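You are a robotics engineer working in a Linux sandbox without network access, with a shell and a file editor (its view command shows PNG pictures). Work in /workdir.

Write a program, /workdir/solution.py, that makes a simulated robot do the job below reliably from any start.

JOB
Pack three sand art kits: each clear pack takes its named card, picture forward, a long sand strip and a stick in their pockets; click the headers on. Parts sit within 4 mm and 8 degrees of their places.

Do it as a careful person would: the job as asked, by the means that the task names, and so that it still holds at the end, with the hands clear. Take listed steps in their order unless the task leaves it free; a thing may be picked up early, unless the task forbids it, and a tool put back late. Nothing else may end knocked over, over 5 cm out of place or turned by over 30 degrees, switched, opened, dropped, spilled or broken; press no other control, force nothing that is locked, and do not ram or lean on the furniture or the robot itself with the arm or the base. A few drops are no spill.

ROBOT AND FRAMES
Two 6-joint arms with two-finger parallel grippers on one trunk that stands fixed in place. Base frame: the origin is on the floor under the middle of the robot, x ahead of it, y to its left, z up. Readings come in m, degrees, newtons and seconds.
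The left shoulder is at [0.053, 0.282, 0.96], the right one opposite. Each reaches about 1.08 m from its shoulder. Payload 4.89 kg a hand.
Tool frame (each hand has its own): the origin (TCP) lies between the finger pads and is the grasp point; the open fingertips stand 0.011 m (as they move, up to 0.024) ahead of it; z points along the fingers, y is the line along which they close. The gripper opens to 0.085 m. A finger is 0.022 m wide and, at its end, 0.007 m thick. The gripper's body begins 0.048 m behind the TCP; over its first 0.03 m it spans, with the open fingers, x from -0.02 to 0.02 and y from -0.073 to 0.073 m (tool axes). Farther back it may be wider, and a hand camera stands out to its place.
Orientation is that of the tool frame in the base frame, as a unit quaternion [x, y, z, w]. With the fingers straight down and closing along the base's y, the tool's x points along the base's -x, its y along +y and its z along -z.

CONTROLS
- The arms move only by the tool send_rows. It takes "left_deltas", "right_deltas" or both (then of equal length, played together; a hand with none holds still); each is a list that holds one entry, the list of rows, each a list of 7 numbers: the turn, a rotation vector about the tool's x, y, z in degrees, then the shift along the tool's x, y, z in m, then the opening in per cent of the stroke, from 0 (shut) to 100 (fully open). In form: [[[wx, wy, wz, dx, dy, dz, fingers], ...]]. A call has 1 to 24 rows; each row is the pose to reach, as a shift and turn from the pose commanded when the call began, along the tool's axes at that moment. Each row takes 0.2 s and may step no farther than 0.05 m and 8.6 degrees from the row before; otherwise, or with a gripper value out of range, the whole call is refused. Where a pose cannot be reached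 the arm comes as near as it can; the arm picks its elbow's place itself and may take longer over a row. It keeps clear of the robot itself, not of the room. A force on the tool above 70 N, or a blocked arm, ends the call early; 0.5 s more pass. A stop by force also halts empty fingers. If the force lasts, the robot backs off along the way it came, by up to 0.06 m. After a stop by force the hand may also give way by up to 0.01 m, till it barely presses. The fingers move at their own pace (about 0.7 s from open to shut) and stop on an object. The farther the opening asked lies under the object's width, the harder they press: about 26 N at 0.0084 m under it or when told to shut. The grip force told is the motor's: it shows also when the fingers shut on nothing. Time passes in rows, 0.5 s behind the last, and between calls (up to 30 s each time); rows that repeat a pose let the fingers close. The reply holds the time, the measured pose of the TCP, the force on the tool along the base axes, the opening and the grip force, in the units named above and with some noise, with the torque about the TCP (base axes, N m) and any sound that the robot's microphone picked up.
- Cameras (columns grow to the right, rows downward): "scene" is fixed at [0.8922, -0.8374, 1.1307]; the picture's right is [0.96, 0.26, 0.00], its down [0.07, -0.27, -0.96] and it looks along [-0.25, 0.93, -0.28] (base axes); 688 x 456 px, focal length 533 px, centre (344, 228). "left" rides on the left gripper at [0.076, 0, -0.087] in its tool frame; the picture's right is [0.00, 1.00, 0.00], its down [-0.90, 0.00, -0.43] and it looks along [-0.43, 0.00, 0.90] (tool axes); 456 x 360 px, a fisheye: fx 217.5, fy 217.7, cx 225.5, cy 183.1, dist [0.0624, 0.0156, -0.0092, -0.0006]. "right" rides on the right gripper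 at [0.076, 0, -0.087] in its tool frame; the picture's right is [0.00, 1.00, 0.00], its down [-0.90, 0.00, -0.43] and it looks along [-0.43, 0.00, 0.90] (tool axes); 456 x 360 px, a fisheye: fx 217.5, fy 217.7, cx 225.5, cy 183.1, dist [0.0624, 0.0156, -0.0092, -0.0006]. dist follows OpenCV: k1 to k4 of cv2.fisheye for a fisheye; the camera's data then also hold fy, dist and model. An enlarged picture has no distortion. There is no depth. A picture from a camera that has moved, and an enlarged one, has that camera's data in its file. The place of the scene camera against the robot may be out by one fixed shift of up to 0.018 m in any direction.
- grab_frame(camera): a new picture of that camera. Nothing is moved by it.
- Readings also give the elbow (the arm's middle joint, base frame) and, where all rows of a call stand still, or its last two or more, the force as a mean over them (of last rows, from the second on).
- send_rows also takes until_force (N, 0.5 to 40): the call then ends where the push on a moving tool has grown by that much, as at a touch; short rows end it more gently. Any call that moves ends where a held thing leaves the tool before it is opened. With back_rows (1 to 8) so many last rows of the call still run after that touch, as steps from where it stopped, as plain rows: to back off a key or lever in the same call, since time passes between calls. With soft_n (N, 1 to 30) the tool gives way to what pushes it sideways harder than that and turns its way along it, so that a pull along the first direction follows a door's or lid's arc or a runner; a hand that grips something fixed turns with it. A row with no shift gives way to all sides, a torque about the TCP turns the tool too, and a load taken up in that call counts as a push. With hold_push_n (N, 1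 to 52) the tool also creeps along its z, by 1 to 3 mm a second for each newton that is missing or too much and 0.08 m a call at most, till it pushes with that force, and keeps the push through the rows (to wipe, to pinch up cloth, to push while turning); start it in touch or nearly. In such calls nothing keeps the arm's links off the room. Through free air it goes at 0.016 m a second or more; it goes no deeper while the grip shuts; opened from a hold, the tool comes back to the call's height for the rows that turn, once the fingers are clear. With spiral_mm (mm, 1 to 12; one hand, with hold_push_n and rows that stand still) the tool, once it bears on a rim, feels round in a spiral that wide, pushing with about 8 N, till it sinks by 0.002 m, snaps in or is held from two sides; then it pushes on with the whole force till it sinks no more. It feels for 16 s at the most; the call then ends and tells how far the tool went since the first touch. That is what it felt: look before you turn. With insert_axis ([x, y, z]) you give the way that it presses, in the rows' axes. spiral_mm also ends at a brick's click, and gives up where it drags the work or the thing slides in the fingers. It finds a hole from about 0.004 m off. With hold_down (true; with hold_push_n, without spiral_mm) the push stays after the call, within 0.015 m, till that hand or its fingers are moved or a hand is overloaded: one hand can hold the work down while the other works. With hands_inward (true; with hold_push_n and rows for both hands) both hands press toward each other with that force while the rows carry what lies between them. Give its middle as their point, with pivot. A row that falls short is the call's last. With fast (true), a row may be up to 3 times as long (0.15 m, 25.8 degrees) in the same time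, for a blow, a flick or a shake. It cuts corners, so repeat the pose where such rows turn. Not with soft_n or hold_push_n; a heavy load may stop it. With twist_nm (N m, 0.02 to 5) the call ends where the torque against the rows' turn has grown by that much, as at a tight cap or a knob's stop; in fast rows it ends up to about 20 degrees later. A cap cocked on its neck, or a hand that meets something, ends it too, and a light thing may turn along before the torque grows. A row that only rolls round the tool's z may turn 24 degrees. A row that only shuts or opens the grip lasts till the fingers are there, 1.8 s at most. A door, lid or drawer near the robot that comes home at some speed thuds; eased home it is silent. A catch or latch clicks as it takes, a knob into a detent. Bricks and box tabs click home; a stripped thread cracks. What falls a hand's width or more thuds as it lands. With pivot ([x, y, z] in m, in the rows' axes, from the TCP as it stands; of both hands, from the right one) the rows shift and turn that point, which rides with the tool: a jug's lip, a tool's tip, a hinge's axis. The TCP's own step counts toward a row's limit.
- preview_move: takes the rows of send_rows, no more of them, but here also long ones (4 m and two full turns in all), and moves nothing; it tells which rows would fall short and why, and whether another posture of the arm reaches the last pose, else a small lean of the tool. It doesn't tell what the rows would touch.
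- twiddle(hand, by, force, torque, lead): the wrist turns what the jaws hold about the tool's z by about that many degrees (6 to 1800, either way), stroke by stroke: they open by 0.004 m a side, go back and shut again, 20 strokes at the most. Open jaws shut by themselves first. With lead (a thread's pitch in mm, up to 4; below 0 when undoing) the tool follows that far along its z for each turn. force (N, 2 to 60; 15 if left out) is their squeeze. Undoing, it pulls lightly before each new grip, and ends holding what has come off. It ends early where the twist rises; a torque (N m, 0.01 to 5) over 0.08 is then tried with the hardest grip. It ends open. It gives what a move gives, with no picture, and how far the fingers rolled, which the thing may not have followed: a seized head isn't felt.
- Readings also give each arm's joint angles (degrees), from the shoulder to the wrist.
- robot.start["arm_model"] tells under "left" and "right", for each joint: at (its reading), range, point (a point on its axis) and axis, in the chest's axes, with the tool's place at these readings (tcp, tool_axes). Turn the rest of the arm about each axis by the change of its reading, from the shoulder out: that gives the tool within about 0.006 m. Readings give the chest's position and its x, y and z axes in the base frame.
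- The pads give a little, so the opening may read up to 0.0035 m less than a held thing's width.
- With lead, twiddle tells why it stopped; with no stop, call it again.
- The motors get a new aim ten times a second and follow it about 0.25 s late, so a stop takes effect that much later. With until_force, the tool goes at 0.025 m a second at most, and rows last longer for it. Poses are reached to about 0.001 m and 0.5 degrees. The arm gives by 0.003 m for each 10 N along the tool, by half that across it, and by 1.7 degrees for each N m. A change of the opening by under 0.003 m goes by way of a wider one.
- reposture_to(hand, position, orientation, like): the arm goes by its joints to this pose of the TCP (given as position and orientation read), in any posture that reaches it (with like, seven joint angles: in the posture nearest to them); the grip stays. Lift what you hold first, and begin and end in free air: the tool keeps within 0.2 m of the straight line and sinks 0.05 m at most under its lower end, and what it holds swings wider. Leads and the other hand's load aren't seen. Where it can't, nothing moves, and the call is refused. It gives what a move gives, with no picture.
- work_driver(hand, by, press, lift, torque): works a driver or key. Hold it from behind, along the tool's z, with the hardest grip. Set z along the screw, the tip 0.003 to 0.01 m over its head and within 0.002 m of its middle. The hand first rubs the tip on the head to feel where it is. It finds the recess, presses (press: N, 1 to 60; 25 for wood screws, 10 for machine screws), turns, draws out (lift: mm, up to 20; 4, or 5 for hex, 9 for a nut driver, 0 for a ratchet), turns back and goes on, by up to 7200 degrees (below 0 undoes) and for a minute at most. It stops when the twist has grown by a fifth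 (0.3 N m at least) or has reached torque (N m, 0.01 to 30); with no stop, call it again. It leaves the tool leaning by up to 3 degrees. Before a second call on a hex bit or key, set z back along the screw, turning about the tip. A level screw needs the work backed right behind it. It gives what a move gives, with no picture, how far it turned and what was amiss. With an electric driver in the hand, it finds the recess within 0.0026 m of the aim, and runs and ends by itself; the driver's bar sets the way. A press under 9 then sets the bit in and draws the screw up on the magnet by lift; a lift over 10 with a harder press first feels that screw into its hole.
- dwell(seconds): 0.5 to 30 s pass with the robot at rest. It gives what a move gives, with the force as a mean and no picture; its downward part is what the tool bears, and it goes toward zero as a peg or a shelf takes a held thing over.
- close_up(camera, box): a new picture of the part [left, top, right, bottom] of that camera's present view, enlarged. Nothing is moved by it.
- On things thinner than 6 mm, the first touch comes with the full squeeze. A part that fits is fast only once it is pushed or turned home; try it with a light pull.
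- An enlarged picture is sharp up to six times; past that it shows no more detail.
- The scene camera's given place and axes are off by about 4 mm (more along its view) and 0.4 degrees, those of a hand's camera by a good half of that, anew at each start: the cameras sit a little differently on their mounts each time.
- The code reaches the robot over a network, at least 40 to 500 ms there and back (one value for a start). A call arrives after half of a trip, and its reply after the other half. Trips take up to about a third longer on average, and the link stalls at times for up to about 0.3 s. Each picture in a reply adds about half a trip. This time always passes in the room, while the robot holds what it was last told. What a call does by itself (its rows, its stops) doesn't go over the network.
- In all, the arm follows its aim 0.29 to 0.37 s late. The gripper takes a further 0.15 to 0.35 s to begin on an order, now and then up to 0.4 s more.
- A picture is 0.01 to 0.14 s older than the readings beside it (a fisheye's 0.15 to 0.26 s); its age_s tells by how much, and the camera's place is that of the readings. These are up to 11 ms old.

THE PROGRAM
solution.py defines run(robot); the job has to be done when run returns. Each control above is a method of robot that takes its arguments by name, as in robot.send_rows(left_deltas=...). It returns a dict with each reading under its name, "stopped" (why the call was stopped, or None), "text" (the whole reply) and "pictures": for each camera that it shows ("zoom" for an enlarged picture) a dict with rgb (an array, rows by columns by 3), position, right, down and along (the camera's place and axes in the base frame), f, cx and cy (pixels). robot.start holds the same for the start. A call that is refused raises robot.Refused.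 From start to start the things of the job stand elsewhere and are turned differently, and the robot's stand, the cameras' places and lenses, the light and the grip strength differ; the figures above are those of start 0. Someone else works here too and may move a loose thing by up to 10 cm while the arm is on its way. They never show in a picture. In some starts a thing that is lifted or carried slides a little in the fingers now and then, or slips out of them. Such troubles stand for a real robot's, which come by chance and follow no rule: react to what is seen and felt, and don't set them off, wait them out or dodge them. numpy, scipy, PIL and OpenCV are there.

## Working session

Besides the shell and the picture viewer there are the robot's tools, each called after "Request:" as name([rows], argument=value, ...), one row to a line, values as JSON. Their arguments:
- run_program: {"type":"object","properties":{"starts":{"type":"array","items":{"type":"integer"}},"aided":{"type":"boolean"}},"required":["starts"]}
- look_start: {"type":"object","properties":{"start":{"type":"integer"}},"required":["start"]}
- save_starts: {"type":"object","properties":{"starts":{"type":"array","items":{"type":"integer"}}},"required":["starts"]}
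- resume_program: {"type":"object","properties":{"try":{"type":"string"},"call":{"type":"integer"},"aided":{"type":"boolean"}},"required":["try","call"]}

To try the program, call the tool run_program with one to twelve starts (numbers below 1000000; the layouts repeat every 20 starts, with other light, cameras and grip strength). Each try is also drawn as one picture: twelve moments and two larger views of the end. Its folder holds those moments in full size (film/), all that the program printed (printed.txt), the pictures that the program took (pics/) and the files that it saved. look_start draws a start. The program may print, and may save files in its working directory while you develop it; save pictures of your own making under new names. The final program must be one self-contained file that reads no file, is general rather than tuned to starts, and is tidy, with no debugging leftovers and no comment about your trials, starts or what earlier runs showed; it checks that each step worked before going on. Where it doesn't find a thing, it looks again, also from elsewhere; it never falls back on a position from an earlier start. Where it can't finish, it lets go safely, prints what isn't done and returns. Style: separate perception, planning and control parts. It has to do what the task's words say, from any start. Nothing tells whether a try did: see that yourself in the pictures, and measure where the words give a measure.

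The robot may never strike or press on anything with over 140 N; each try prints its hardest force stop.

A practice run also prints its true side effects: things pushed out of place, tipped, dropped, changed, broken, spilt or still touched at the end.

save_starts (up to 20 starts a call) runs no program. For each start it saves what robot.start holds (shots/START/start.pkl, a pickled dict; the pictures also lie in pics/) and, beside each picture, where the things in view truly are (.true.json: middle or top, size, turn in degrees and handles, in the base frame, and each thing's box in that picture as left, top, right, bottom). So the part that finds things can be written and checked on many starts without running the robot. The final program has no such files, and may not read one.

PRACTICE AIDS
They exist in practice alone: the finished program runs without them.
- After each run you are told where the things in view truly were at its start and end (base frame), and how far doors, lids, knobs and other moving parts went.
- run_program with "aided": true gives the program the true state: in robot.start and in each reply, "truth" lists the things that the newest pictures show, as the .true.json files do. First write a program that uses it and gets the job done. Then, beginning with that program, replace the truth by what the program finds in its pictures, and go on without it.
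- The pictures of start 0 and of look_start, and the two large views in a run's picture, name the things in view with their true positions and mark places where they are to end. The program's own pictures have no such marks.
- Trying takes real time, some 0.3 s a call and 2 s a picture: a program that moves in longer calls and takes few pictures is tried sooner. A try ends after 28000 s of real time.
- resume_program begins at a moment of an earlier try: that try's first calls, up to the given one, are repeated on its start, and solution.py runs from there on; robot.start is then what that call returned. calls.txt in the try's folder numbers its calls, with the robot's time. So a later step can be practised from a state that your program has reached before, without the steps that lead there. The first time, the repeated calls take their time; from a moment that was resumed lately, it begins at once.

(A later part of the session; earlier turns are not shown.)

Request:
run_program(starts=[32,33,34,35,36,37,38,39,45,44,40,43])

```text
start 32: the program ran to its end; ended at 628 s after 283 calls; force stops 0; side effects: none; picture: runs/016_start32/film.png
truly, at the start (base frame, m): fish card middle [0.759, 0.27, 0.824], turned -90.0 degrees; car card middle [0.815, 0.192, 0.824], turned -90.0 degrees; deer card middle [0.703, 0.348, 0.824], turned -90.0 degrees; long sand strip middle [0.702, -0.245, 0.798], turned -90.0 degrees; long bamboo stick middle [0.704, -0.289, 0.809], turned -90.0 degrees; long sand strip middle [0.762, -0.245, 0.798], turned -90.0 degrees; long bamboo stick middle [0.764, -0.289, 0.809], turned -90.0 degrees; long sand strip middle [0.822, -0.245, 0.798], turned -90.0 degrees; long bamboo stick middle [0.824, -0.289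, 0.809], turned -90.0 degrees; red header middle [0.699, -0.389, 0.781], turned -88.0 degrees; red header middle [0.827, -0.37, 0.781], turned -3.0 degrees; red header middle [0.844, -0.454, 0.781], turned -115.0 degrees; clear triple pack middle [0.756, -0.035, 0.829], turned -90.0 degrees
truly, at the end (base frame, m): fish card middle [0.76, 0.062, 0.83], turned -89.0 degrees; car card middle [0.76, -0.037, 0.83], turned -90.0 degrees; deer card middle [0.76, -0.133, 0.83], turned -90.0 degrees; long sand strip middle [0.75, 0.082, 0.855], turned -90.0 degrees; long bamboo stick middle [0.707, -0.084, 0.761], turned 1.0 degrees; long sand strip middle [0.75, -0.017, 0.855], turned -90.0 degrees; long bamboo stick middle [0.751, 0.036, 0.844], turned -90.0 degrees; long sand strip middle [0.751, -0.113, 0.855], turned -91.0 degrees; long bamboo stick middle [0.752, -0.062, 0.844], turned -90.0 degrees; red header middle [0.753, 0.061, 0.905], turned -90.0 degrees; red header middle [0.753, -0.036, 0.905], turned 90.0 degrees; red header middle [0.844, -0.454, 0.781], turned -115.0 degrees; clear triple pack middle [0.756, -0.036, 0.829], turned -90.0 degrees; small usb plug middle [0.846, -0.073, 0.763], turned -30.0 degrees
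Not done: the stick of pack 3 from the left.
Not done: the header of pack 3 from the left.

start 33: the program ran to its end; ended at 786 s after 379 calls; force stops 0; side effects: none; picture: runs/016_start33/film.png
truly, at the start (base frame, m): fish card middle [0.759, 0.22, 0.824], turned -90.0 degrees; car card middle [0.815, 0.142, 0.824], turned -90.0 degrees; deer card middle [0.703, 0.298, 0.824], turned -90.0 degrees; long sand strip middle [0.702, -0.295, 0.798], turned -90.0 degrees; long bamboo stick middle [0.704, -0.339, 0.809], turned -90.0 degrees; long sand strip middle [0.762, -0.295, 0.798], turned -90.0 degrees; long bamboo stick middle [0.764, -0.339, 0.809], turned -90.0 degrees; long sand strip middle [0.822, -0.295, 0.798], turned -90.0 degrees; long bamboo stick middle [0.824, -0.339, 0.809], turned -90.0 degrees; red header middle [0.695, -0.432, 0.781], turned -89.0 degrees; red header middle [0.763, -0.432, 0.781], turned -87.0 degrees; red header middle [0.848, -0.474, 0.781], turned 66.0 degrees
truly, at the end (base frame, m): fish card middle [0.76, 0.012, 0.83], turned -90.0 degrees; car card middle [0.76, -0.085, 0.83], turned -90.0 degrees; deer card middle [0.76, -0.184, 0.83], turned -90.0 degrees; long sand strip middle [0.751, 0.032, 0.855], turned -90.0 degrees; long bamboo stick middle [0.751, -0.015, 0.844], turned -93.0 degrees; long sand strip middle [0.75, -0.065, 0.855], turned -90.0 degrees; long bamboo stick middle [0.751, -0.113, 0.844], turned -91.0 degrees; long sand strip middle [0.751, -0.163, 0.855], turned -90.0 degrees; long bamboo stick middle [0.752, -0.21, 0.844], turned -90.0 degrees; red header middle [0.752, 0.012, 0.905], turned -90.0 degrees; red header middle [0.752, -0.085, 0.905],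 turned -90.0 degrees; red header middle [0.752, -0.182, 0.905], turned 90.0 degrees; clear triple pack middle [0.755, -0.085, 0.829], turned -90.0 degrees; small usb plug middle [0.846, -0.123, 0.763], turned -30.0 degrees

start 34: the program ran to its end; ended at 632 s after 330 calls; force stops 0; side effects: none; picture: runs/016_start34/film.png
truly, at the start (base frame, m): fish card middle [0.759, 0.32, 0.824], turned -90.0 degrees; car card middle [0.815, 0.242, 0.824], turned -90.0 degrees; deer card middle [0.703, 0.398, 0.824], turned -90.0 degrees; long sand strip middle [0.702, -0.195, 0.798], turned -90.0 degrees; long bamboo stick middle [0.704, -0.239, 0.809], turned -90.0 degrees; long sand strip middle [0.762, -0.195, 0.798], turned -90.0 degrees; long bamboo stick middle [0.764, -0.239, 0.809], turned -90.0 degrees; long sand strip middle [0.822, -0.195, 0.798], turned -90.0 degrees; long bamboo stick middle [0.824, -0.239, 0.809], turned -90.0 degrees; red header middle [0.893, -0.247, 0.781], turned -79.0 degrees; red header middle [0.815, -0.323, 0.781], turned 97.0 degrees; red header middle [0.734, -0.397, 0.781], turned 33.0 degrees; clear triple pack middle [0.756, 0.015, 0.829], turned -90.0 degrees
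truly, at the end (base frame, m): fish card middle [0.76, 0.111, 0.83], turned -89.0 degrees; car card middle [0.761, 0.015, 0.83], turned -89.0 degrees; deer card middle [0.761, -0.083, 0.83], turned -89.0 degrees; long sand strip middle [0.683, -0.064, 0.763], turned -42.0 degrees; long bamboo stick middle [0.751, 0.086, 0.844], turned -90.0 degrees; long sand strip middle [0.75, 0.13, 0.855], turned -90.0 degrees; long bamboo stick middle [0.752, -0.012, 0.844], turned -91.0 degrees; long sand strip middle [0.751, 0.034, 0.855], turned -91.0 degrees; long bamboo stick middle [0.752, -0.109, 0.844], turned -89.0 degrees; red header middle [0.893, -0.247, 0.781], turned -79.0 degrees; red header middle [0.753, 0.015, 0.905], turned 90.0 degrees; red header middle [0.753, 0.112, 0.905], turned 90.0 degrees; clear triple pack middle [0.756, 0.015, 0.829], turned -90.0 degrees; small usb plug middle [0.846, -0.023, 0.763], turned -30.0 degrees
Not done: the strip of pack 3 from the left.
Not done: the header of pack 3 from the left.

start 35: the program ran to its end; ended at 719 s after 371 calls; force stops 0; side effects: none; picture: runs/016_start35/film.png
truly, at the start (base frame, m): fish card middle [0.809, 0.27, 0.824], turned -90.0 degrees; car card middle [0.865, 0.192, 0.824], turned -90.0 degrees; deer card middle [0.753, 0.348, 0.824], turned -90.0 degrees; long sand strip middle [0.752, -0.245, 0.798], turned -90.0 degrees; long bamboo stick middle [0.754, -0.289, 0.809], turned -90.0 degrees; long sand strip middle [0.812, -0.245, 0.798], turned -90.0 degrees; long bamboo stick middle [0.814, -0.289, 0.809], turned -90.0 degrees; long sand strip middle [0.872, -0.245, 0.798], turned -90.0 degrees; long bamboo stick middle [0.874, -0.289, 0.809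], turned -90.0 degrees; red header middle [0.849, -0.466, 0.781], turned 71.0 degrees; red header middle [0.929, -0.165, 0.781], turned 19.0 degrees; red header middle [0.756, -0.132, 0.781], turned -98.0 degrees; clear triple pack middle [0.806, -0.035, 0.829], turned -90.0 degrees
truly, at the end (base frame, m): fish card middle [0.81, 0.06, 0.83], turned -90.0 degrees; car card middle [0.81, -0.036, 0.83], turned -90.0 degrees; deer card middle [0.81, -0.133, 0.83], turned -89.0 degrees; long sand strip middle [0.801, 0.08, 0.855], turned -87.0 degrees; long bamboo stick middle [0.801, 0.035, 0.844], turned -91.0 degrees; long sand strip middle [0.8, -0.017, 0.855], turned -90.0 degrees; long bamboo stick middle [0.801, -0.062, 0.844], turned -90.0 degrees; long sand strip middle [0.801, -0.114, 0.855], turned -88.0 degrees; long bamboo stick middle [0.803, -0.159, 0.844], turned -90.0 degrees; red header middle [0.779, -0.379, 0.768], turned 77.0 degrees; red header middle [0.802, 0.062, 0.905], turned 90.0 degrees; red header middle [0.802, -0.035, 0.905], turned -90.0 degrees; clear triple pack middle [0.805, -0.035, 0.829], turned -90.0 degrees; small usb plug middle [0.896, -0.073, 0.763], turned -30.0 degrees
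truly, parts that move: yellow tray right inner wall turns from 90 (shut) to 0 (open) degrees: 0 at the start, 0 to 0 on the way, 0 at the end
Not done: the header of pack 3 from the left.

start 36: the program ran to its end; ended at 680 s after 326 calls; force stops 0; side effects: none; picture: runs/016_start36/film.png
truly, at the start (base frame, m): fish card middle [0.859, 0.32, 0.824], turned -90.0 degrees; car card middle [0.915, 0.242, 0.824], turned -90.0 degrees; deer card middle [0.803, 0.398, 0.824], turned -90.0 degrees; long sand strip middle [0.802, -0.195, 0.798], turned -90.0 degrees; long bamboo stick middle [0.804, -0.239, 0.809], turned -90.0 degrees; long sand strip middle [0.862, -0.195, 0.798], turned -90.0 degrees; long bamboo stick middle [0.864, -0.239, 0.809], turned -90.0 degrees; long sand strip middle [0.922, -0.195, 0.798], turned -90.0 degrees; long bamboo stick middle [0.924, -0.239, 0.809], turned -90.0 degrees; red header middle [0.922, -0.413, 0.781], turned 95.0 degrees; red header middle [0.849, -0.407, 0.781], turned -87.0 degrees; red header middle [0.791, -0.369, 0.781], turned -108.0 degrees; clear triple pack middle [0.856, 0.015, 0.829], turned -90.0 degrees
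truly, at the end (base frame, m): fish card middle [0.86, 0.112, 0.83], turned -90.0 degrees; car card middle [0.86, 0.016, 0.83], turned -90.0 degrees; deer card middle [0.86, -0.081, 0.83], turned -90.0 degrees; long sand strip middle [0.85, 0.13, 0.855], turned -88.0 degrees; long bamboo stick middle [0.853, 0.086, 0.844], turned -79.0 degrees; long sand strip middle [0.851, 0.034, 0.855], turned -93.0 degrees; long bamboo stick middle [0.851, -0.011, 0.844], turned -89.0 degrees; long sand strip middle [0.85, -0.063, 0.855], turned -90.0 degrees; red header middle [0.922, -0.413, 0.781], turned 95.0 degrees; red header middle [0.851, 0.015, 0.905], turned -90.0 degrees; red header middle [0.851, 0.112, 0.905], turned -90.0 degrees; clear triple pack middle [0.855, 0.015, 0.829], turned -90.0 degrees; small usb plug middle [0.946, -0.023, 0.763], turned -30.0 degrees
truly, parts that move: yellow tray right inner wall turns from 90 (shut) to 0 (open) degrees: 0 at the start, 0 to 0 on the way, 0 at the end
Not done: the header of pack 3 from the left.

start 37: the program ran to its end; ended at 647 s after 320 calls; force stops 0; side effects: none; picture: runs/016_start37/film.png
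truly, at the start (base frame, m): fish card middle [0.709, 0.42, 0.824], turned -90.0 degrees; car card middle [0.765, 0.342, 0.824], turned -90.0 degrees; deer card middle [0.653, 0.498, 0.824], turned -90.0 degrees; long sand strip middle [0.652, -0.095, 0.798], turned -90.0 degrees; long bamboo stick middle [0.654, -0.139, 0.809], turned -90.0 degrees; long sand strip middle [0.712, -0.095, 0.798], turned -90.0 degrees; long bamboo stick middle [0.714, -0.139, 0.809], turned -90.0 degrees; long sand strip middle [0.772, -0.095, 0.798], turned -90.0 degrees; long bamboo stick middle [0.774, -0.139, 0.809], turned -90.0 degrees; red header middle [0.819, -0.229, 0.781], turned 58.0 degrees; red header middle [0.803, 0.001, 0.781], turned 123.0 degrees; red header middle [0.696, -0.342, 0.781], turned -33.0 degrees; clear triple pack middle [0.706, 0.115, 0.829], turned -90.0 degrees
truly, at the end (base frame, m): fish card middle [0.71, 0.211, 0.83], turned -90.0 degrees; car card middle [0.71, 0.116, 0.83], turned -90.0 degrees; deer card middle [0.601, 0.056, 0.761], turned -60.0 degrees; long sand strip middle [0.7, 0.233, 0.855], turned -90.0 degrees; long bamboo stick middle [0.701, 0.186, 0.844], turned -90.0 degrees; long sand strip middle [0.7, 0.136, 0.855], turned -89.0 degrees; long bamboo stick middle [0.701, 0.088, 0.844], turned -113.0 degrees; long sand strip middle [0.7, 0.037, 0.855], turned -90.0 degrees; long bamboo stick middle [0.701, -0.01, 0.844], turned -91.0 degrees; red header middle [0.819, -0.229, 0.781], turned 58.0 degrees; red header middle [0.701, 0.115, 0.905], turned 90.0 degrees; red header middle [0.701, 0.212, 0.905], turned -89.0 degrees; clear triple pack middle [0.705, 0.115, 0.829], turned -90.0 degrees; small usb plug middle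 [0.796, 0.077, 0.763], turned -30.0 degrees
Not done: the card of pack 3 from the left.
Not done: the header of pack 3 from the left.

start 38: the program ran to its end; ended at 698 s after 320 calls; force stops 0; side effects: none; picture: runs/016_start38/film.png
truly, at the start (base frame, m): fish card middle [0.809, 0.37, 0.824], turned -90.0 degrees; car card middle [0.865, 0.292, 0.824], turned -90.0 degrees; deer card middle [0.753, 0.448, 0.824], turned -90.0 degrees; long sand strip middle [0.752, -0.145, 0.798], turned -90.0 degrees; long bamboo stick middle [0.754, -0.189, 0.809], turned -90.0 degrees; long sand strip middle [0.812, -0.145, 0.798], turned -90.0 degrees; long bamboo stick middle [0.814, -0.189, 0.809], turned -90.0 degrees; long sand strip middle [0.872, -0.145, 0.798], turned -90.0 degrees; long bamboo stick middle [0.874, -0.189, 0.809], turned -90.0 degrees; red header middle [0.794, -0.316, 0.781], turned -57.0 degrees; red header middle [0.805, -0.106, 0.781], turned 179.0 degrees; red header middle [0.92, -0.348, 0.781], turned 113.0 degrees; clear triple pack middle [0.806, 0.065, 0.829], turned -90.0 degrees
truly, at the end (base frame, m): fish card middle [0.81, 0.164, 0.83], turned -90.0 degrees; car card middle [0.81, 0.064, 0.83], turned -90.0 degrees; deer card middle [0.81, -0.032, 0.83], turned -90.0 degrees; long sand strip middle [0.8, 0.182, 0.855], turned -90.0 degrees; long bamboo stick middle [0.801, 0.134, 0.844], turned -91.0 degrees; long sand strip middle [0.8, 0.085, 0.855], turned -90.0 degrees; long bamboo stick middle [0.802, 0.039, 0.844], turned -90.0 degrees; long sand strip middle [0.801, -0.012, 0.855], turned -93.0 degrees; long bamboo stick middle [0.802, -0.058, 0.844], turned -90.0 degrees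; red header middle [0.802, 0.162, 0.905], turned -90.0 degrees; red header middle [0.802, -0.032, 0.905], turned -90.0 degrees; red header middle [0.802, 0.065, 0.905], turned -90.0 degrees; clear triple pack middle [0.805, 0.065, 0.829], turned -90.0 degrees; small usb plug middle [0.896, 0.027, 0.763], turned -30.0 degrees

start 39: the program ran to its end; ended at 621 s after 344 calls; force stops 0; side effects: none; picture: runs/016_start39/film.png
truly, at the start (base frame, m): fish card middle [0.709, 0.37, 0.824], turned -90.0 degrees; car card middle [0.765, 0.292, 0.824], turned -90.0 degrees; deer card middle [0.653, 0.448, 0.824], turned -90.0 degrees; long sand strip middle [0.652, -0.145, 0.798], turned -90.0 degrees; long bamboo stick middle [0.654, -0.189, 0.809], turned -90.0 degrees; long sand strip middle [0.712, -0.145, 0.798], turned -90.0 degrees; long bamboo stick middle [0.714, -0.189, 0.809], turned -90.0 degrees; long sand strip middle [0.772, -0.145, 0.798], turned -90.0 degrees; long bamboo stick middle [0.774, -0.189, 0.809], turned -90.0 degrees; red header middle [0.67, -0.401, 0.781], turned 95.0 degrees; red header middle [0.834, -0.13, 0.781], turned -94.0 degrees; red header middle [0.798, -0.315, 0.781], turned -138.0 degrees; clear triple pack middle [0.706, 0.065, 0.829], turned -90.0 degrees; large usb plug middle [0.905, 0.254, 0.763], turned -90.0 degrees; small bowl middle [0.96, 0.33, 0.785], turned -90.0 degrees; small usb plug middle [0.796, 0.027, 0.763], turned -30.0 degrees
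truly, at the end (base frame, m): fish card middle [0.71, 0.161, 0.83], turned -90.0 degrees; car card middle [0.71, 0.064, 0.83], turned -90.0 degrees; deer card middle [0.71, -0.033, 0.83], turned -90.0 degrees; long sand strip middle [0.701, 0.18, 0.855], turned -90.0 degrees; long bamboo stick middle [0.702, 0.133, 0.844], turned -91.0 degrees; long sand strip middle [0.701, 0.084, 0.855], turned -90.0 degrees; long bamboo stick middle [0.702, 0.037, 0.844], turned -90.0 degrees; long sand strip middle [0.701, -0.013, 0.855], turned -90.0 degrees; long bamboo stick middle [0.702, -0.06, 0.844], turned -91.0 degrees; red header middle [0.703, 0.161, 0.905], turned 91.0 degrees; red header middle [0.703, -0.033, 0.905], turned -90.0 degrees; red header middle [0.703, 0.064, 0.905], turned -90.0 degrees; clear triple pack middle [0.706, 0.064, 0.829], turned -90.0 degrees; small usb plug middle [0.796, 0.027, 0.763], turned -30.0 degrees

start 45: the program ran to its end; ended at 591 s after 315 calls; force stops 0; side effects: none; picture: runs/016_start45/film.png
truly, at the start (base frame, m): fish card middle [0.809, 0.22, 0.824], turned -90.0 degrees; car card middle [0.865, 0.142, 0.824], turned -90.0 degrees; deer card middle [0.753, 0.298, 0.824], turned -90.0 degrees; long sand strip middle [0.752, -0.295, 0.798], turned -90.0 degrees; long bamboo stick middle [0.754, -0.339, 0.809], turned -90.0 degrees; long sand strip middle [0.812, -0.295, 0.798], turned -90.0 degrees; long bamboo stick middle [0.814, -0.339, 0.809], turned -90.0 degrees; long sand strip middle [0.872, -0.295, 0.798], turned -90.0 degrees; long bamboo stick middle [0.874, -0.339, 0.809], turned -90.0 degrees; red header middle [0.749, -0.472, 0.781], turned 92.0 degrees; red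 header middle [0.952, -0.235, 0.781], turned 11.0 degrees; red header middle [0.934, -0.47, 0.781], turned 87.0 degrees; clear triple pack middle [0.806, -0.085, 0.829], turned -90.0 degrees
truly, at the end (base frame, m): fish card middle [0.81, 0.012, 0.83], turned -90.0 degrees; car card middle [0.809, -0.085, 0.83], turned -90.0 degrees; deer card middle [0.81, -0.181, 0.83], turned -89.0 degrees; long sand strip middle [0.8, 0.03, 0.855], turned -90.0 degrees; long bamboo stick middle [0.802, -0.014, 0.844], turned -90.0 degrees; long sand strip middle [0.8, -0.068, 0.855], turned -90.0 degrees; long bamboo stick middle [0.802, -0.112, 0.844], turned -90.0 degrees; long sand strip middle [0.8, -0.163, 0.855], turned -90.0 degrees; long bamboo stick middle [0.802, -0.209, 0.844], turned -89.0 degrees; red header middle [0.801, 0.012, 0.905], turned 90.0 degrees; red header middle [0.801, -0.085, 0.905], turned 90.0 degrees; red header middle [0.801, -0.182, 0.905], turned 90.0 degrees; clear triple pack middle [0.805, -0.085, 0.829], turned -90.0 degrees
truly, parts that move: yellow tray right inner wall turns from 90 (shut) to 0 (open) degrees: 0 at the start, 0 to 0 on the way, 0 at the end

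start 44: the program ran to its end; ended at 560 s after 297 calls; force stops 0; side effects: none; picture: runs/016_start44/film.png
truly, at the start (base frame, m): fish card middle [0.809, 0.32, 0.824], turned -90.0 degrees; car card middle [0.865, 0.242, 0.824], turned -90.0 degrees; deer card middle [0.753, 0.398, 0.824], turned -90.0 degrees; long sand strip middle [0.752, -0.195, 0.798], turned -90.0 degrees; long bamboo stick middle [0.754, -0.239, 0.809], turned -90.0 degrees; long sand strip middle [0.812, -0.195, 0.798], turned -90.0 degrees; long bamboo stick middle [0.814, -0.239, 0.809], turned -90.0 degrees; long sand strip middle [0.872, -0.195, 0.798], turned -90.0 degrees; long bamboo stick middle [0.874, -0.239, 0.809], turned -90.0 degrees; red header middle [0.851, -0.415, 0.781], turned 3.0 degrees; red header middle [0.943, -0.106, 0.781], turned -18.0 degrees; red header middle [0.873, -0.298, 0.781], turned -137.0 degrees; clear triple pack middle [0.806, 0.015, 0.829], turned -90.0 degrees
truly, at the end (base frame, m): fish card middle [0.81, 0.112, 0.83], turned -90.0 degrees; car card middle [0.81, 0.015, 0.83], turned -90.0 degrees; deer card middle [0.822, 0.365, 0.779], turned -29.0 degrees; long sand strip middle [0.8, 0.13, 0.855], turned -90.0 degrees; long bamboo stick middle [0.801, 0.086, 0.844], turned -90.0 degrees; long sand strip middle [0.8, 0.034, 0.855], turned -90.0 degrees; long bamboo stick middle [0.801, -0.013, 0.844], turned -89.0 degrees; long sand strip middle [0.8, -0.064, 0.855], turned -90.0 degrees; red header middle [0.802, 0.112, 0.905], turned 90.0 degrees; red header middle [0.943, -0.106, 0.781], turned -18.0 degrees; red header middle [0.802, 0.015, 0.905], turned -90.0 degrees; clear triple pack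 middle [0.805, 0.015, 0.829], turned -90.0 degrees; small usb plug middle [0.896, -0.023, 0.763], turned -30.0 degrees
truly, parts that move: yellow tray right inner wall turns from 90 (shut) to 0 (open) degrees: 0 at the start, 0 to 0 on the way, 0 at the end
Not done: the card of pack 3 from the left.
Not done: the header of pack 3 from the left.

start 40: the program ran to its end; ended at 575 s after 310 calls; force stops 0; side effects: none; picture: runs/016_start40/film.png
truly, at the start (base frame, m): fish card middle [0.759, 0.42, 0.824], turned -90.0 degrees; car card middle [0.815, 0.342, 0.824], turned -90.0 degrees; deer card middle [0.703, 0.498, 0.824], turned -90.0 degrees; long sand strip middle [0.702, -0.095, 0.798], turned -90.0 degrees; long bamboo stick middle [0.704, -0.139, 0.809], turned -90.0 degrees; long sand strip middle [0.762, -0.095, 0.798], turned -90.0 degrees; long bamboo stick middle [0.764, -0.139, 0.809], turned -90.0 degrees; long sand strip middle [0.822, -0.095, 0.798], turned -90.0 degrees; long bamboo stick middle [0.824, -0.139, 0.809], turned -90.0 degrees; red header middle [0.881, -0.175, 0.781], turned -116.0 degrees; red header middle [0.893, -0.309, 0.781], turned 95.0 degrees; red header middle [0.756, -0.225, 0.781], turned 57.0 degrees; clear triple pack middle [0.756, 0.115, 0.829], turned -90.0 degrees
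truly, at the end (base frame, m): fish card middle [0.76, 0.212, 0.83], turned -90.0 degrees; car card middle [0.76, 0.114, 0.83], turned -90.0 degrees; deer card middle [0.76, 0.018, 0.83], turned -90.0 degrees; long sand strip middle [0.751, 0.231, 0.855], turned -90.0 degrees; long bamboo stick middle [0.752, 0.186, 0.844], turned -90.0 degrees; long sand strip middle [0.751, 0.133, 0.855], turned -91.0 degrees; long bamboo stick middle [0.751, 0.088, 0.844], turned -87.0 degrees; long sand strip middle [0.751, 0.037, 0.855], turned -90.0 degrees; long bamboo stick middle [0.753, -0.009, 0.844], turned -90.0 degrees; red header middle [0.753, 0.115, 0.905], turned -90.0 degrees; red header middle [0.753, 0.018, 0.905], turned 90.0 degrees; red header middle [0.753, 0.212, 0.905], turned 90.0 degrees; clear triple pack middle [0.756, 0.115, 0.829], turned -90.0 degrees; small usb plug middle [0.846, 0.077, 0.763], turned -30.0 degrees

start 43: the program ran to its end; ended at 591 s after 311 calls; force stops 0; side effects: none; picture: runs/016_start43/film.png
truly, at the start (base frame, m): fish card middle [0.659, 0.27, 0.824], turned -90.0 degrees; car card middle [0.715, 0.192, 0.824], turned -90.0 degrees; deer card middle [0.603, 0.348, 0.824], turned -90.0 degrees; long sand strip middle [0.602, -0.245, 0.798], turned -90.0 degrees; long bamboo stick middle [0.604, -0.289, 0.809], turned -90.0 degrees; long sand strip middle [0.662, -0.245, 0.798], turned -90.0 degrees; long bamboo stick middle [0.664, -0.289, 0.809], turned -90.0 degrees; long sand strip middle [0.722, -0.245, 0.798], turned -90.0 degrees; long bamboo stick middle [0.724, -0.289, 0.809], turned -90.0 degrees; red header middle [0.796, -0.26, 0.781], turned 87.0 degrees; red header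 middle [0.653, -0.442, 0.781], turned 102.0 degrees; red header middle [0.781, -0.374, 0.781], turned 91.0 degrees; clear triple pack middle [0.656, -0.035, 0.829], turned -90.0 degrees
truly, at the end (base frame, m): fish card middle [0.66, 0.064, 0.83], turned -90.0 degrees; car card middle [0.66, -0.035, 0.83], turned -90.0 degrees; deer card middle [0.66, -0.13, 0.83], turned -90.0 degrees; long sand strip middle [0.651, 0.081, 0.855], turned -86.0 degrees; long bamboo stick middle [0.652, 0.036, 0.844], turned -89.0 degrees; long sand strip middle [0.651, -0.015, 0.855], turned -88.0 degrees; long bamboo stick middle [0.651, -0.061, 0.844], turned -90.0 degrees; long sand strip middle [0.65, -0.111, 0.855], turned -90.0 degrees; long bamboo stick middle [0.652, -0.158, 0.844], turned -90.0 degrees; red header middle [0.652, -0.132, 0.905], turned 90.0 degrees; red header middle [0.652, 0.062, 0.905], turned 90.0 degrees; red header middle [0.652, -0.035, 0.905], turned 90.0 degrees; clear triple pack middle [0.655, -0.035, 0.829], turned -90.0 degrees; small usb plug middle [0.746, -0.073, 0.763], turned -30.0 degrees
```

```bash
cd /workdir; ls; ls dev dev/src; cat dev/rep.sh; cat dev/build.sh; dev/rep.sh 016
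```

```text
__pycache__
dev
layouts.txt
pics
runs
shots
solution.py
start0
dev:
base.py
base2.py
build.sh
cal0.py
cal_start0.pkl
collect_a.py
core.py
feas.py
kin.py
lab.py
m.png
m10.png
m6.png
m7.png
mont.py
only_first.py
ov.py
rect.py
rep.sh
sc0.png
sc12.png
sc18.png
sc6.png
showlog.py
spy.py
src
steps.py
t1.py
wrap.py

dev/src:
0_geometry.py
1_perception.py
2_planning.py
3_control.py
#!/bin/bash
cd /workdir/runs
for d in $1*; do echo "== $d lined $(grep -c lined $d/said.txt) sure $(grep -c ' sure' $d/said.txt) snaps $(grep -c 'heard: snap' $d/said.txt) surveys $(grep -c survey $d/said.txt) $(cat $d/printed.txt)"
grep -E "NOT |FAILED|PUT BACK|PUSHED|short|!|lined.*None" $d/said.txt | grep -v "heard: snap" | sed -E 's/ +/ /g; s/; the commanded.*//; s/the force on the tool changed by as much as was asked/touch/' | cut -c1-150
grep lined $d/said.txt | python3 -c "
import sys,re
for l in sys.stdin:
    m=re.findall(r'\[([^\]]*)\]',l)
    if len(m)==3:
        a,b=[[float(x) for x in t.split()] for t in m[:2]]
        if abs(a[0])>1.2 or abs(a[1])>1 or abs(a[2]-3)>2 or max(map(abs,b[:3]))>4.5 or max(map(abs,b[3:]))>2: print(' '.join(l.split())[:130])"
done
#!/bin/bash
# build.sh [extra files...]  -> solution.py ; "build.sh final" gives the core alone
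cd /workdir/dev
cat src/*.py > core.py
if [ "$1" = final ]; then cp core.py ../solution.py; else cat core.py "$@" wrap.py > ../solution.py; fi
python3 -m py_compile ../solution.py && wc -l ../solution.py
== 016_start32 lined 10 sure 10 snaps 2 surveys 10 Not done: the stick of pack 3 from the left.
Not done: the header of pack 3 from the left.
358 ! right [ 732.8 -13.1 1011. ] 0.2 heard: thud | stopped in row 10 (right hand): the held thing left the tool
358 short right [ 732.8 -13.1 1011. -178.8 5.3 -89.8] [ 737.2 33.6 1010. -178.2 5. -90. ]
361 NOT HELD stick [ 732.8 -14.1 1011.9] 0.2
503 ! right [ 801.3 -21.7 1072.4] 84.6 right hand out of reach, approached as far as the arm can: row 12 (row 12: joint 3 at its end (1 is at the shou
503 short right [ 8.0130e+02 -2.1700e+01 1.0724e+03 1.7990e+02 -9.0000e-01 -1.1540e+02] [ 805.4 -15.7 1072.5 180. -1.5 -115. ]
== 016_start33 lined 12 sure 12 snaps 3 surveys 7 
59 ! left [761.8 222.4 934.9] 0.1 stopped in row 8 (left hand): the held thing left the tool
59 short left [761.8 222.4 934.9 179.7 5. 90.3] [762.9 222.3 937. 180. 4.9 90.3]
63 NOT HELD card [761.7 222.5 935. ] 0.1
418 ! right [ 703.8 -343.2 907.3] 0.0 stopped in row 8 (right hand): the held thing left the tool
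418 short right [ 703.8 -343.2 907.3 179.6 6.7 -89.8] [ 702.7 -342.4 907.9 180. 6.9 -90. ]
422 NOT HELD stick [ 703.8 -343.2 907.3] 0.0
723 FETCH FAILED
== 016_start34 lined 10 sure 10 snaps 2 surveys 11 Not done: the strip of pack 3 from the left.
Not done: the header of pack 3 from the left.
54 ! left [761.8 321.8 935.5] 0.0 stopped in row 7 (left hand): the held thing left the tool
54 short left [ 761.8 321.8 935.5 -179.9 4.6 90.1] [761.9 322. 936.3 180. 4.8 90.1]
58 NOT HELD card [761.8 321.8 935.5] 0.0
235 ! right [739.4 127.7 989.3] 0.0 heard: thud | stopped in row 11 (right hand): the held thing left the tool
235 short right [ 739.4 127.7 989.3 -178.9 4.5 -90. ] [ 740.4 128.8 990.3 -179. 5. -90.1]
238 NOT HELD strip [739.7 127.6 989.2] 0.0
248 ! right [ 745.3 134.2 1037.9] 0.0 right hand out of reach, approached as far as the arm can: row 1 (row 1: joint 3 at its end (1 is at the shoulde
248 short right [ 745.3 134.2 1037.9 -178.7 4.5 -90. ] [ 752. 139.9 1038.7 -178.9 4.5 -90. ]
257 PUSHED HOME
259 NOT SURE strip 0
380 ! right [ 802.9 -26. 1072.9] 85.1 right hand out of reach, approached as far as the arm can: row 12 (row 12: joint 3 at its end (1 is at the shoul
380 short right [ 802.9 -26. 1072.9 180. -1.2 -117.1] [ 805.4 -15.7 1072.5 180. -1.5 -115. ]
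== 016_start35 lined 11 sure 11 snaps 2 surveys 15 Not done: the header of pack 3 from the left.
484 ! right [ 820.4 -243.6 958.9] 0.0 heard: thud | stopped in row 8 (right hand): the held thing left the tool
484 short right [ 820.4 -243.6 958.9 -179.1 4.6 -100.6] [ 786.3 59.9 960.8 -178. 5. -89.7]
487 NOT HELD header [ 821. -245.8 959.9] 0.0
504 FETCH FAILED
520 FETCH FAILED
626 FETCH FAILED
642 FETCH FAILED
657 FETCH FAILED
672 FETCH FAILED
687 FETCH FAILED
712 FETCH FAILED
== 016_start36 lined 11 sure 11 snaps 2 surveys 10 Not done: the header of pack 3 from the left.
529 FETCH FAILED
590 FETCH FAILED
606 FETCH FAILED
623 FETCH FAILED
639 FETCH FAILED
656 FETCH FAILED
672 FETCH FAILED
== 016_start37 lined 11 sure 10 snaps 2 surveys 9 Not done: the card of pack 3 from the left.
Not done: the header of pack 3 from the left.
95 ! left [ 705.1 216.1 1017.5] 1.2 stopped in row 5 (left hand): touch
197 ! left [ 713.4 19.2 1003.8] 0.0 stopped in row 7 (left hand): the held thing left the tool
197 short left [ 713.4 19.2 1003.8 -179.8 2. 90. ] [ 714. 19.1 1001.7 179.8 2. 90. ]
201 NOT HELD card [ 713.4 19.3 1003.9] 0.0
219 PUSHED HOME
221 NOT SURE card 2
== 016_start38 lined 12 sure 12 snaps 3 surveys 4 
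== 016_start39 lined 12 sure 12 snaps 3 surveys 4 
== 016_start40 lined 12 sure 12 snaps 3 surveys 5 
221 short right [ 768.4 -97.6 987.2 -179.9 5.1 -90.1] [ 762.2 -97.6 990.5 -180. 5. -90.1]
221 FETCH FAILED
== 016_start43 lined 12 sure 12 snaps 3 surveys 4 
== 016_start44 lined 10 sure 10 snaps 2 surveys 9 Not done: the card of pack 3 from the left.
Not done: the header of pack 3 from the left.
146 ! left [ 774.8 131. 1037.9] 0.1 heard: thud | stopped in row 10 (left hand): the held thing left the tool
146 short left [ 774.8 131. 1037.9 179.5 19.7 90.2] [ 789.3 -73.1 1036.7 178.9 20. 89.8]
150 NOT HELD card [ 774.5 132.6 1037.9] 0.1
184 ! left [ 802.4 20. 1072.6] 85.1 left hand out of reach, approached as far as the arm can: row 21 (row 21: joint 3 at its end (1 is at the shoulder
== 016_start45 lined 12 sure 12 snaps 3 surveys 4 
```

```bash
cd /workdir; cat dev/src/0_geometry.py; cat dev/spy.py; cat dev/lab.py
```

```text
"""Pack three sand art kits: card, sand strip and stick into each clear pack, then the headers.

Lengths are in mm and angles in degrees; only the robot's own interface uses metres.
The file has four parts: geometry and models, perception, planning, control.
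"""
import itertools
from dataclasses import dataclass

import cv2
import numpy as np
from scipy.spatial.transform import Rotation

# ======================================================================================
# Geometry and models
# ======================================================================================


class Pose:
    """A rigid placement: position p and rotation matrix R."""

    def __init__(self, p=(0, 0, 0), R=np.eye(3)):
        self.p, self.R = np.array(p, float), np.array(R, float)

    def __matmul__(self, other):
        if isinstance(other, Pose):
            return Pose(self @ other.p, self.R @ other.R)
        return np.asarray(other, float) @ self.R.T + self.p

    def inv(self):
        return Pose(-self.R.T @ self.p, self.R.T)

    def raised(self, height):
        return Pose(self.p + (0, 0, height), self.R)

    def coords(self):
        """The six numbers that place() takes."""
        return np.r_[self.p, Rotation.from_matrix(self.R).as_euler('xyz', degrees=True)]


def place(x=0, y=0, z=0, roll=0, pitch=0, yaw=0):
    return Pose((x, y, z), Rotation.from_euler('xyz', (roll, pitch, yaw), degrees=True).as_matrix())


def turn_of(R):
    return Rotation.from_matrix(R).as_rotvec(degrees=True)


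def near(a, b, shift, turn):
    return np.linalg.norm(a.p - b.p) < shift and np.linalg.norm(turn_of(a.R.T @ b.R)) < turn


def unit(v):
    return v / np.maximum(np.linalg.norm(v, axis=-1, keepdims=True), 1e-9)


def lattice(xs, ys, zs):
    return np.array(list(itertools.product(*map(np.atleast_1d, (xs, ys, zs)))), float)


def box(x, y, z):
    """A box as its lowest and highest corner; a single number is a width about zero."""
    return np.array([(-s / 2, s / 2) if np.isscalar(s) else s for s in (x, y, z)], float).T


def pierces(eye, points, corners, reach=np.inf):
    """For each point whether the ray from the eye through it meets a box; a reach of 1 ends at the point."""
    rays = points - eye
    crossings = (corners[:, None] - eye) / np.where(np.abs(rays) < 1e-9, 1e-9, rays)
    return crossings.min(0).max(-1) < np.minimum(crossings.max(0).min(-1), reach)


# The hand. Poses of a hand are those of its tool frame.
DOWN = Pose(R=np.diag([-1.0, 1.0, -1.0]))
MOUNT = Pose((75.7, 0, -87.5), [[0, -0.9026, -0.4305], [1, 0, 0], [0, -0.4305, 0.9026]])
FINGER_REACH = 24.0      # shut fingertips, ahead of the tool's origin
STROKE = 85.0


def finger_boxes(opening):
    return [box(24, sorted((side * opening / 2, side * (opening / 2 + 24))), (-50, 24 - 0.15 * opening)) for side in (1, -1)]


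def ramp(value, zero, one):
    return np.clip((value - zero) / (one - zero), 0, 1)


def hues(centre, spread, least, most=1.0):
    """A colour test that gives 0 to 1 from hue (degrees), saturation and value."""
    def test(hue, saturation, value):
        off = np.abs((hue - centre + 180) % 360 - 180)
        return (ramp(off, spread + 7, spread) * ramp(saturation, least - 0.12, least)
                * ramp(saturation, most + 0.12, most) * ramp(value, 0.06, 0.12))
    return test


def either(*tests):
    return lambda *hsv: np.max([test(*hsv) for test in tests], axis=0)


def other_than(test):
    return lambda *hsv: 1 - test(*hsv)


def pale(hue, saturation, value):
    return ramp(saturation, 0.36, 0.22) * ramp(value, 0.22, 0.36)


WOOD = hues(33, 8, 0.36, 0.62)
BAMBOO = hues(36, 7, 0.38, 0.68)
LIME = hues(59, 9, 0.38, 0.62)
RED = hues(0, 11, 0.36)
HEADER_COLOURS = either(RED, hues(28, 24, 0.64))
PURPLE, BLUE, GREEN = hues(277, 22, 0.3), hues(222, 18, 0.35), hues(120, 28, 0.3)
YELLOW, PINK = hues(51, 7, 0.58), hues(353, 12, 0.4)
SAND_COLOURS = either(PURPLE, BLUE, GREEN, YELLOW, PINK)
NOT_WOOD = other_than(WOOD)
PACKED_LIME, PACKED_BAMBOO = hues(59, 11, 0.22, 0.7), hues(35, 9, 0.25, 0.75)      # paler inside a pack


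@dataclass(frozen=True, eq=False)
class Kind:
    """A sort of part. Its frame lies in the middle of its foot: x through it, y along it, z up."""
    name: str
    boxes: tuple        # its shape
    colour: object
    probes: tuple       # (colour test, weight, points) that mark it out in a picture
    foot: float         # height of its foot over the counter while it waits
    play: tuple         # how far its waiting pose may differ from a rough find
    thickness: float    # between the finger pads
    bite: float         # how far below its top the fingertips hold it
    pocket: tuple       # where its foot ends up, in the frame of a pack

    @property
    def height(self):
        return max(b[1, 2] for b in self.boxes)


CARD = Kind('card', (box(1, 77, (0, 118)),), LIME,
            ((LIME, 1.0, lattice(-5, (-33, -18, 18, 33), 112)),
             (LIME, 1.0, lattice(-3, (-33, 33), (35, 60, 85))),
             (LIME, -0.5, lattice(-4, (-45, 45), (50, 75, 100))),
             (LIME, -0.5, lattice(-6, (-25, 0, 25), 126))),
            foot=5, play=(8, 6, 1.5, 1, 5, 12), thickness=1, bite=20, pocket=(5.4, 0, -121))
STRIP = Kind('strip', (box(1, 21.5, (0, 68)),), SAND_COLOURS,
             ((PURPLE, 0.8, lattice(0, (0, -6, 6), 61)),
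              (BLUE, 0.7, lattice(0, (0, -6, 6), 47.5)),
              (GREEN, 0.5, lattice(0, (0, -6, 6), 34)),
              (SAND_COLOURS, -0.6, lattice(0, (-17, 17), (47, 61)))),
             foot=4, play=(6, 6, 1.5, 1, 2, 3), thickness=6, bite=18, pocket=(-2.7, 18.9, -71))
STRIP_PILLOWS = box(5.2, 18, (1, 67))
STICK = Kind('stick', (box(2.7, 2.7, (0, 90)),), BAMBOO,
             ((BAMBOO, 2.0, lattice(0, 0, (80, 72, 76, 84))),
              (BAMBOO, -1.2, lattice(0, (-6, 6), (72, 78, 84))),
              (BAMBOO, -0.6, lattice(0, 0, (95, 99)))),
             foot=4, play=(6, 6, 0, 5, 5, 0), thickness=3, bite=20, pocket=(-2.7, -26.8, -93))
HEADER = Kind('header', (box(24, 91, (0, 10)), box(3, 80, (10, 42))), HEADER_COLOURS,
              ((RED, 1.0, lattice(0, (18, -18, -35, 35), 38)),
               (HEADER_COLOURS, 1.0, lattice((-9, 9), (-40, -20, 0, 20, 40), 6)),
               (HEADER_COLOURS, -0.5, lattice(0, (-54, 54), (0, 40))),
               (HEADER_COLOURS, -0.5, lattice((-21, 21), (-38, 0, 38), 0))),
              foot=0, play=(10, 16, 1.5, 0, 0, 14), thickness=3, bite=21, pocket=(0, 0, -8))

KINDS = (CARD, STRIP, STICK, HEADER)

# The stand. Its frame lies on its top face, under the middle pack; x points away from the labels.
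PITCH = 97.0
PACK_OFFSETS = (PITCH, 0.0, -PITCH)
STAND_HEIGHT = 27.0
COUNTER = box(3000, 3000, (-127, -STAND_HEIGHT))
STAND = box((-29, 33), 318, (-STAND_HEIGHT, 0))
LABELS = tuple(b + (0, y, 0) for y in PACK_OFFSETS
               for b in (box((-26.2, -8.2), 60, 0), box((-28.9, -28.9), 60, (-21.8, -3.8))))
BETWEEN_LABELS = (48, -48, 40, -40, 57, -57, 138, -138, 152, -152)
ON_LABELS = [y + dy for y in PACK_OFFSETS for dy in (-23, 0, 23)]
STAND_PROBES = ((WOOD, 1.0, lattice(-17, BETWEEN_LABELS, 0)),
                (WOOD, 1.0, lattice(-29, BETWEEN_LABELS, -13)),
                (WOOD, -1.0, lattice(-17, ON_LABELS, 0)),
                (WOOD, -1.0, lattice(-29, ON_LABELS, -13)))

# The block that holds strips and sticks. Its frame lies at the foot of the middle strip.
BLOCK = box(160, (-60, 26), (-4, 18))

# A pack. Its frame lies in the middle of its rim's top face; it leans in the stand's slot.
PACK_IN_STAND = place(-3.4, 0, 104.8, pitch=-2)
PACK_ROCK_RADIUS = 116.0
RIM = box(18.4, 86, (-10, 0))
PACKS = box(22, 282, (-126, 0))
BACK_BOARD = box((7.2, 9.2), 84, (-126, 0))

# How much ink (0 to 9) each cell of a coarse grid holds, on the stand's labels and on the cards.
LABEL_PRINTS = {
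    'fish': '113543525452514311004611828432937400004842822283927400002400525552504200',
    'car': '111455215414654111002801117716529000002902267856675000000466261154216100',
    'deer': '164515543555346551290468531753164291290568421742166750176516664565442161'}
CARD_PRINTS = {
    'fish': '00000000000021001457651036657770411555405435955564344384467684000146843024637552',
    'car': '00004200000495100005487101634664274515605649332055664700363406300363366322265784',
    'deer': '00000033001000121550000095500000774554564155386300354643003546430026286312795456'}
SPY = ['camera_mount', 'spot_stand', 'measure_stand', 'spot_parts', 'measure_parts', 'measure_header', 'measure_pack', 'measure_across', 'measure_rim', 'measure_along', 'name_prints', 'is_in_place']
SAID = []
CLOCK = [0, 0]
def say(*a):
    SAID.append(f'{CLOCK[0]:.0f} ' + ' '.join(str(np.round(x, 1)) if isinstance(x, (np.ndarray, float)) else str(x) for x in a))
    open('said.txt', 'w').write('\n'.join(SAID) + '\n')
def after(cls, name):
    def deco(hook):
        f = getattr(cls, name)
        def g(self, *a, **k):
            out = f(self, *a, **k)
            hook(self, out, *a, **k)
            return out
        setattr(cls, name, g)
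    return deco
@after(Arm, 'read')
def _(self, out, reply):
    CLOCK[0] = reply['clock']
    extra = [l for l in reply['text'].split('\n') if l.strip() and not l.startswith(('left_', 'right_', 'left joints', 'right joints', 'chest', 'clock'))]
    if extra and reply['clock']: say('    !', self.side, self.pose.p, self.width, ' | '.join(extra)[:130])
@after(Arm, 'move')
def _(self, ok, *g, **k):
    if not ok: say('    short', self.side, self.pose.coords(), g[-1].coords())
@after(Arm, 'grip')
def _(self, out, o):
    if o == 0: say('  grip', self.width, self.force)
@after(Packer, 'choose')
def _(self, out, arm, kind, index):
    say('choose', kind.name, index, out[1] and round(out[1].cost), out[1] and self.waiting[kind][out[0]].coords())
@after(Packer, 'survey')
def _(self, out, arm, kind, turn):
    say('survey', kind.name, turn, {k: np.round(v.coords()[[0, 1, 5]]).tolist() for k, v in out.items()})
@after(Packer, 'line_up')
def _(self, held, arm, kind, index, old, nudge):
    say('  lined', nudge, held and (pocket_pose(self.pack, kind, index, 0).inv() @ arm.pose @ held).coords(), 'slid', held and (old.inv() @ held).coords(), 'pack', (self.stand.inv() @ self.pack).coords()[[0, 5]])
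@after(Packer, 'sink')
def _(self, out, arm, kind, held, depth, force, pace):
    say('  sink', float(depth), float(self.depth(arm, held)), arm.force, 'x', (self.pack.inv() @ arm.pose @ held).p[0] - kind.pocket[0])
@after(Packer, 'fetch')
def _(self, out, *a):
    if not out: say('  FETCH FAILED')
@after(Packer, 'put_back')
def _(self, out, *a):
    say('  PUT BACK')
@after(Arm, 'holds')
def _(self, out, kind):
    if not out: say('  NOT HELD', kind.name, self.pose.p, self.width)
@after(Packer, 'make_sure')
def _(self, out, arm, kind, index):
    say('  sure' if out else '  NOT SURE', kind.name, index)
@after(Packer, 'push_home')
def _(self, out, *a):
    say('  PUSHED HOME')
import pickle, glob, json, sys, os
exec(''.join(open(f).read() for f in sorted(glob.glob('/workdir/dev/src/*.py'))))
np.set_printoptions(precision=2, suppress=True, linewidth=170)
def unplain(o):
    if isinstance(o, dict) and o.get('_') == 'View':
        pic = dict(o['pic'], rgb=cv2.imdecode(np.frombuffer(o['png'], np.uint8), 1))
        tool = unplain(o['tool'])
        return View(pic, tool, tool.inv() @ unplain(o['camera']), o['balance'])
    if isinstance(o, dict) and o.get('_') == 'Pose': return Pose(o['p'], o['R'])
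    if isinstance(o, dict) and o.get('_') == 'Kind': return globals()[o['name'].upper()]
    if isinstance(o, dict) and o.get('_') == 'data': return globals()[o['cls']](**unplain(o['f']))
    if isinstance(o, (list, tuple)): return type(o)(unplain(x) for x in o)
    if isinstance(o, dict): return {k: unplain(v) for k, v in o.items()}
    return o
def runs(*pats):
    out = []
    for p in pats: out += sorted(glob.glob(f'/workdir/runs/{p}*/log.pkl'))
    return [os.path.dirname(f) for f in out]
def startno(d): return int(d.split('start')[-1])
def load(d, *names):
    return [(n, unplain(a), unplain(o)) for n, a, o in pickle.load(open(d + '/log.pkl', 'rb')) if not names or n in names]
def truth(n):
    T = {}
    for c in ['scene', 'left', 'right']:
        for t in json.load(open(f'/workdir/shots/{n % 20}/pics/000_{c}.true.json'))['things']: T[(t['name'], tuple(t['centre']))] = t
    return list(T.values())
def img(v): return np.ascontiguousarray(np.clip(v.rgb, 0, 255).astype(np.uint8)[:, :, ::-1])
def dots(im, v, P, col=(0, 0, 255), r=0):
    for q in v.project(np.atleast_2d(P)):
        if abs(q).max() < 5000: cv2.circle(im, (int(round(q[0])), int(round(q[1]))), r, col, -1)
    return im
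def show(ims, cols=4, scale=1.0, rot=True, tags=None, out='/workdir/dev/m.png'):
    ims = [img(i) if isinstance(i, View) else i for i in ims]
    ims = [np.ascontiguousarray(i[::-1, ::-1]) if rot else i for i in ims]
    ims = [cv2.resize(i, None, fx=scale, fy=scale, interpolation=cv2.INTER_AREA if scale < 1 else cv2.INTER_CUBIC) for i in ims]
    ims = [cv2.cvtColor(i, cv2.COLOR_GRAY2BGR) if i.ndim == 2 else i for i in ims]
    h = max(i.shape[0] for i in ims); w = max(i.shape[1] for i in ims)
    M = np.zeros((-(-len(ims) // cols) * h, cols * w, 3), np.uint8)
    for k, im in enumerate(ims):
        if tags: cv2.putText(im, str(tags[k]), (3, 13), 0, 0.45, (255, 0, 255), 1)
        y, x = k // cols * h, k % cols * w
        M[y:y + im.shape[0], x:x + im.shape[1]] = im
    cv2.imwrite(out, M)
```

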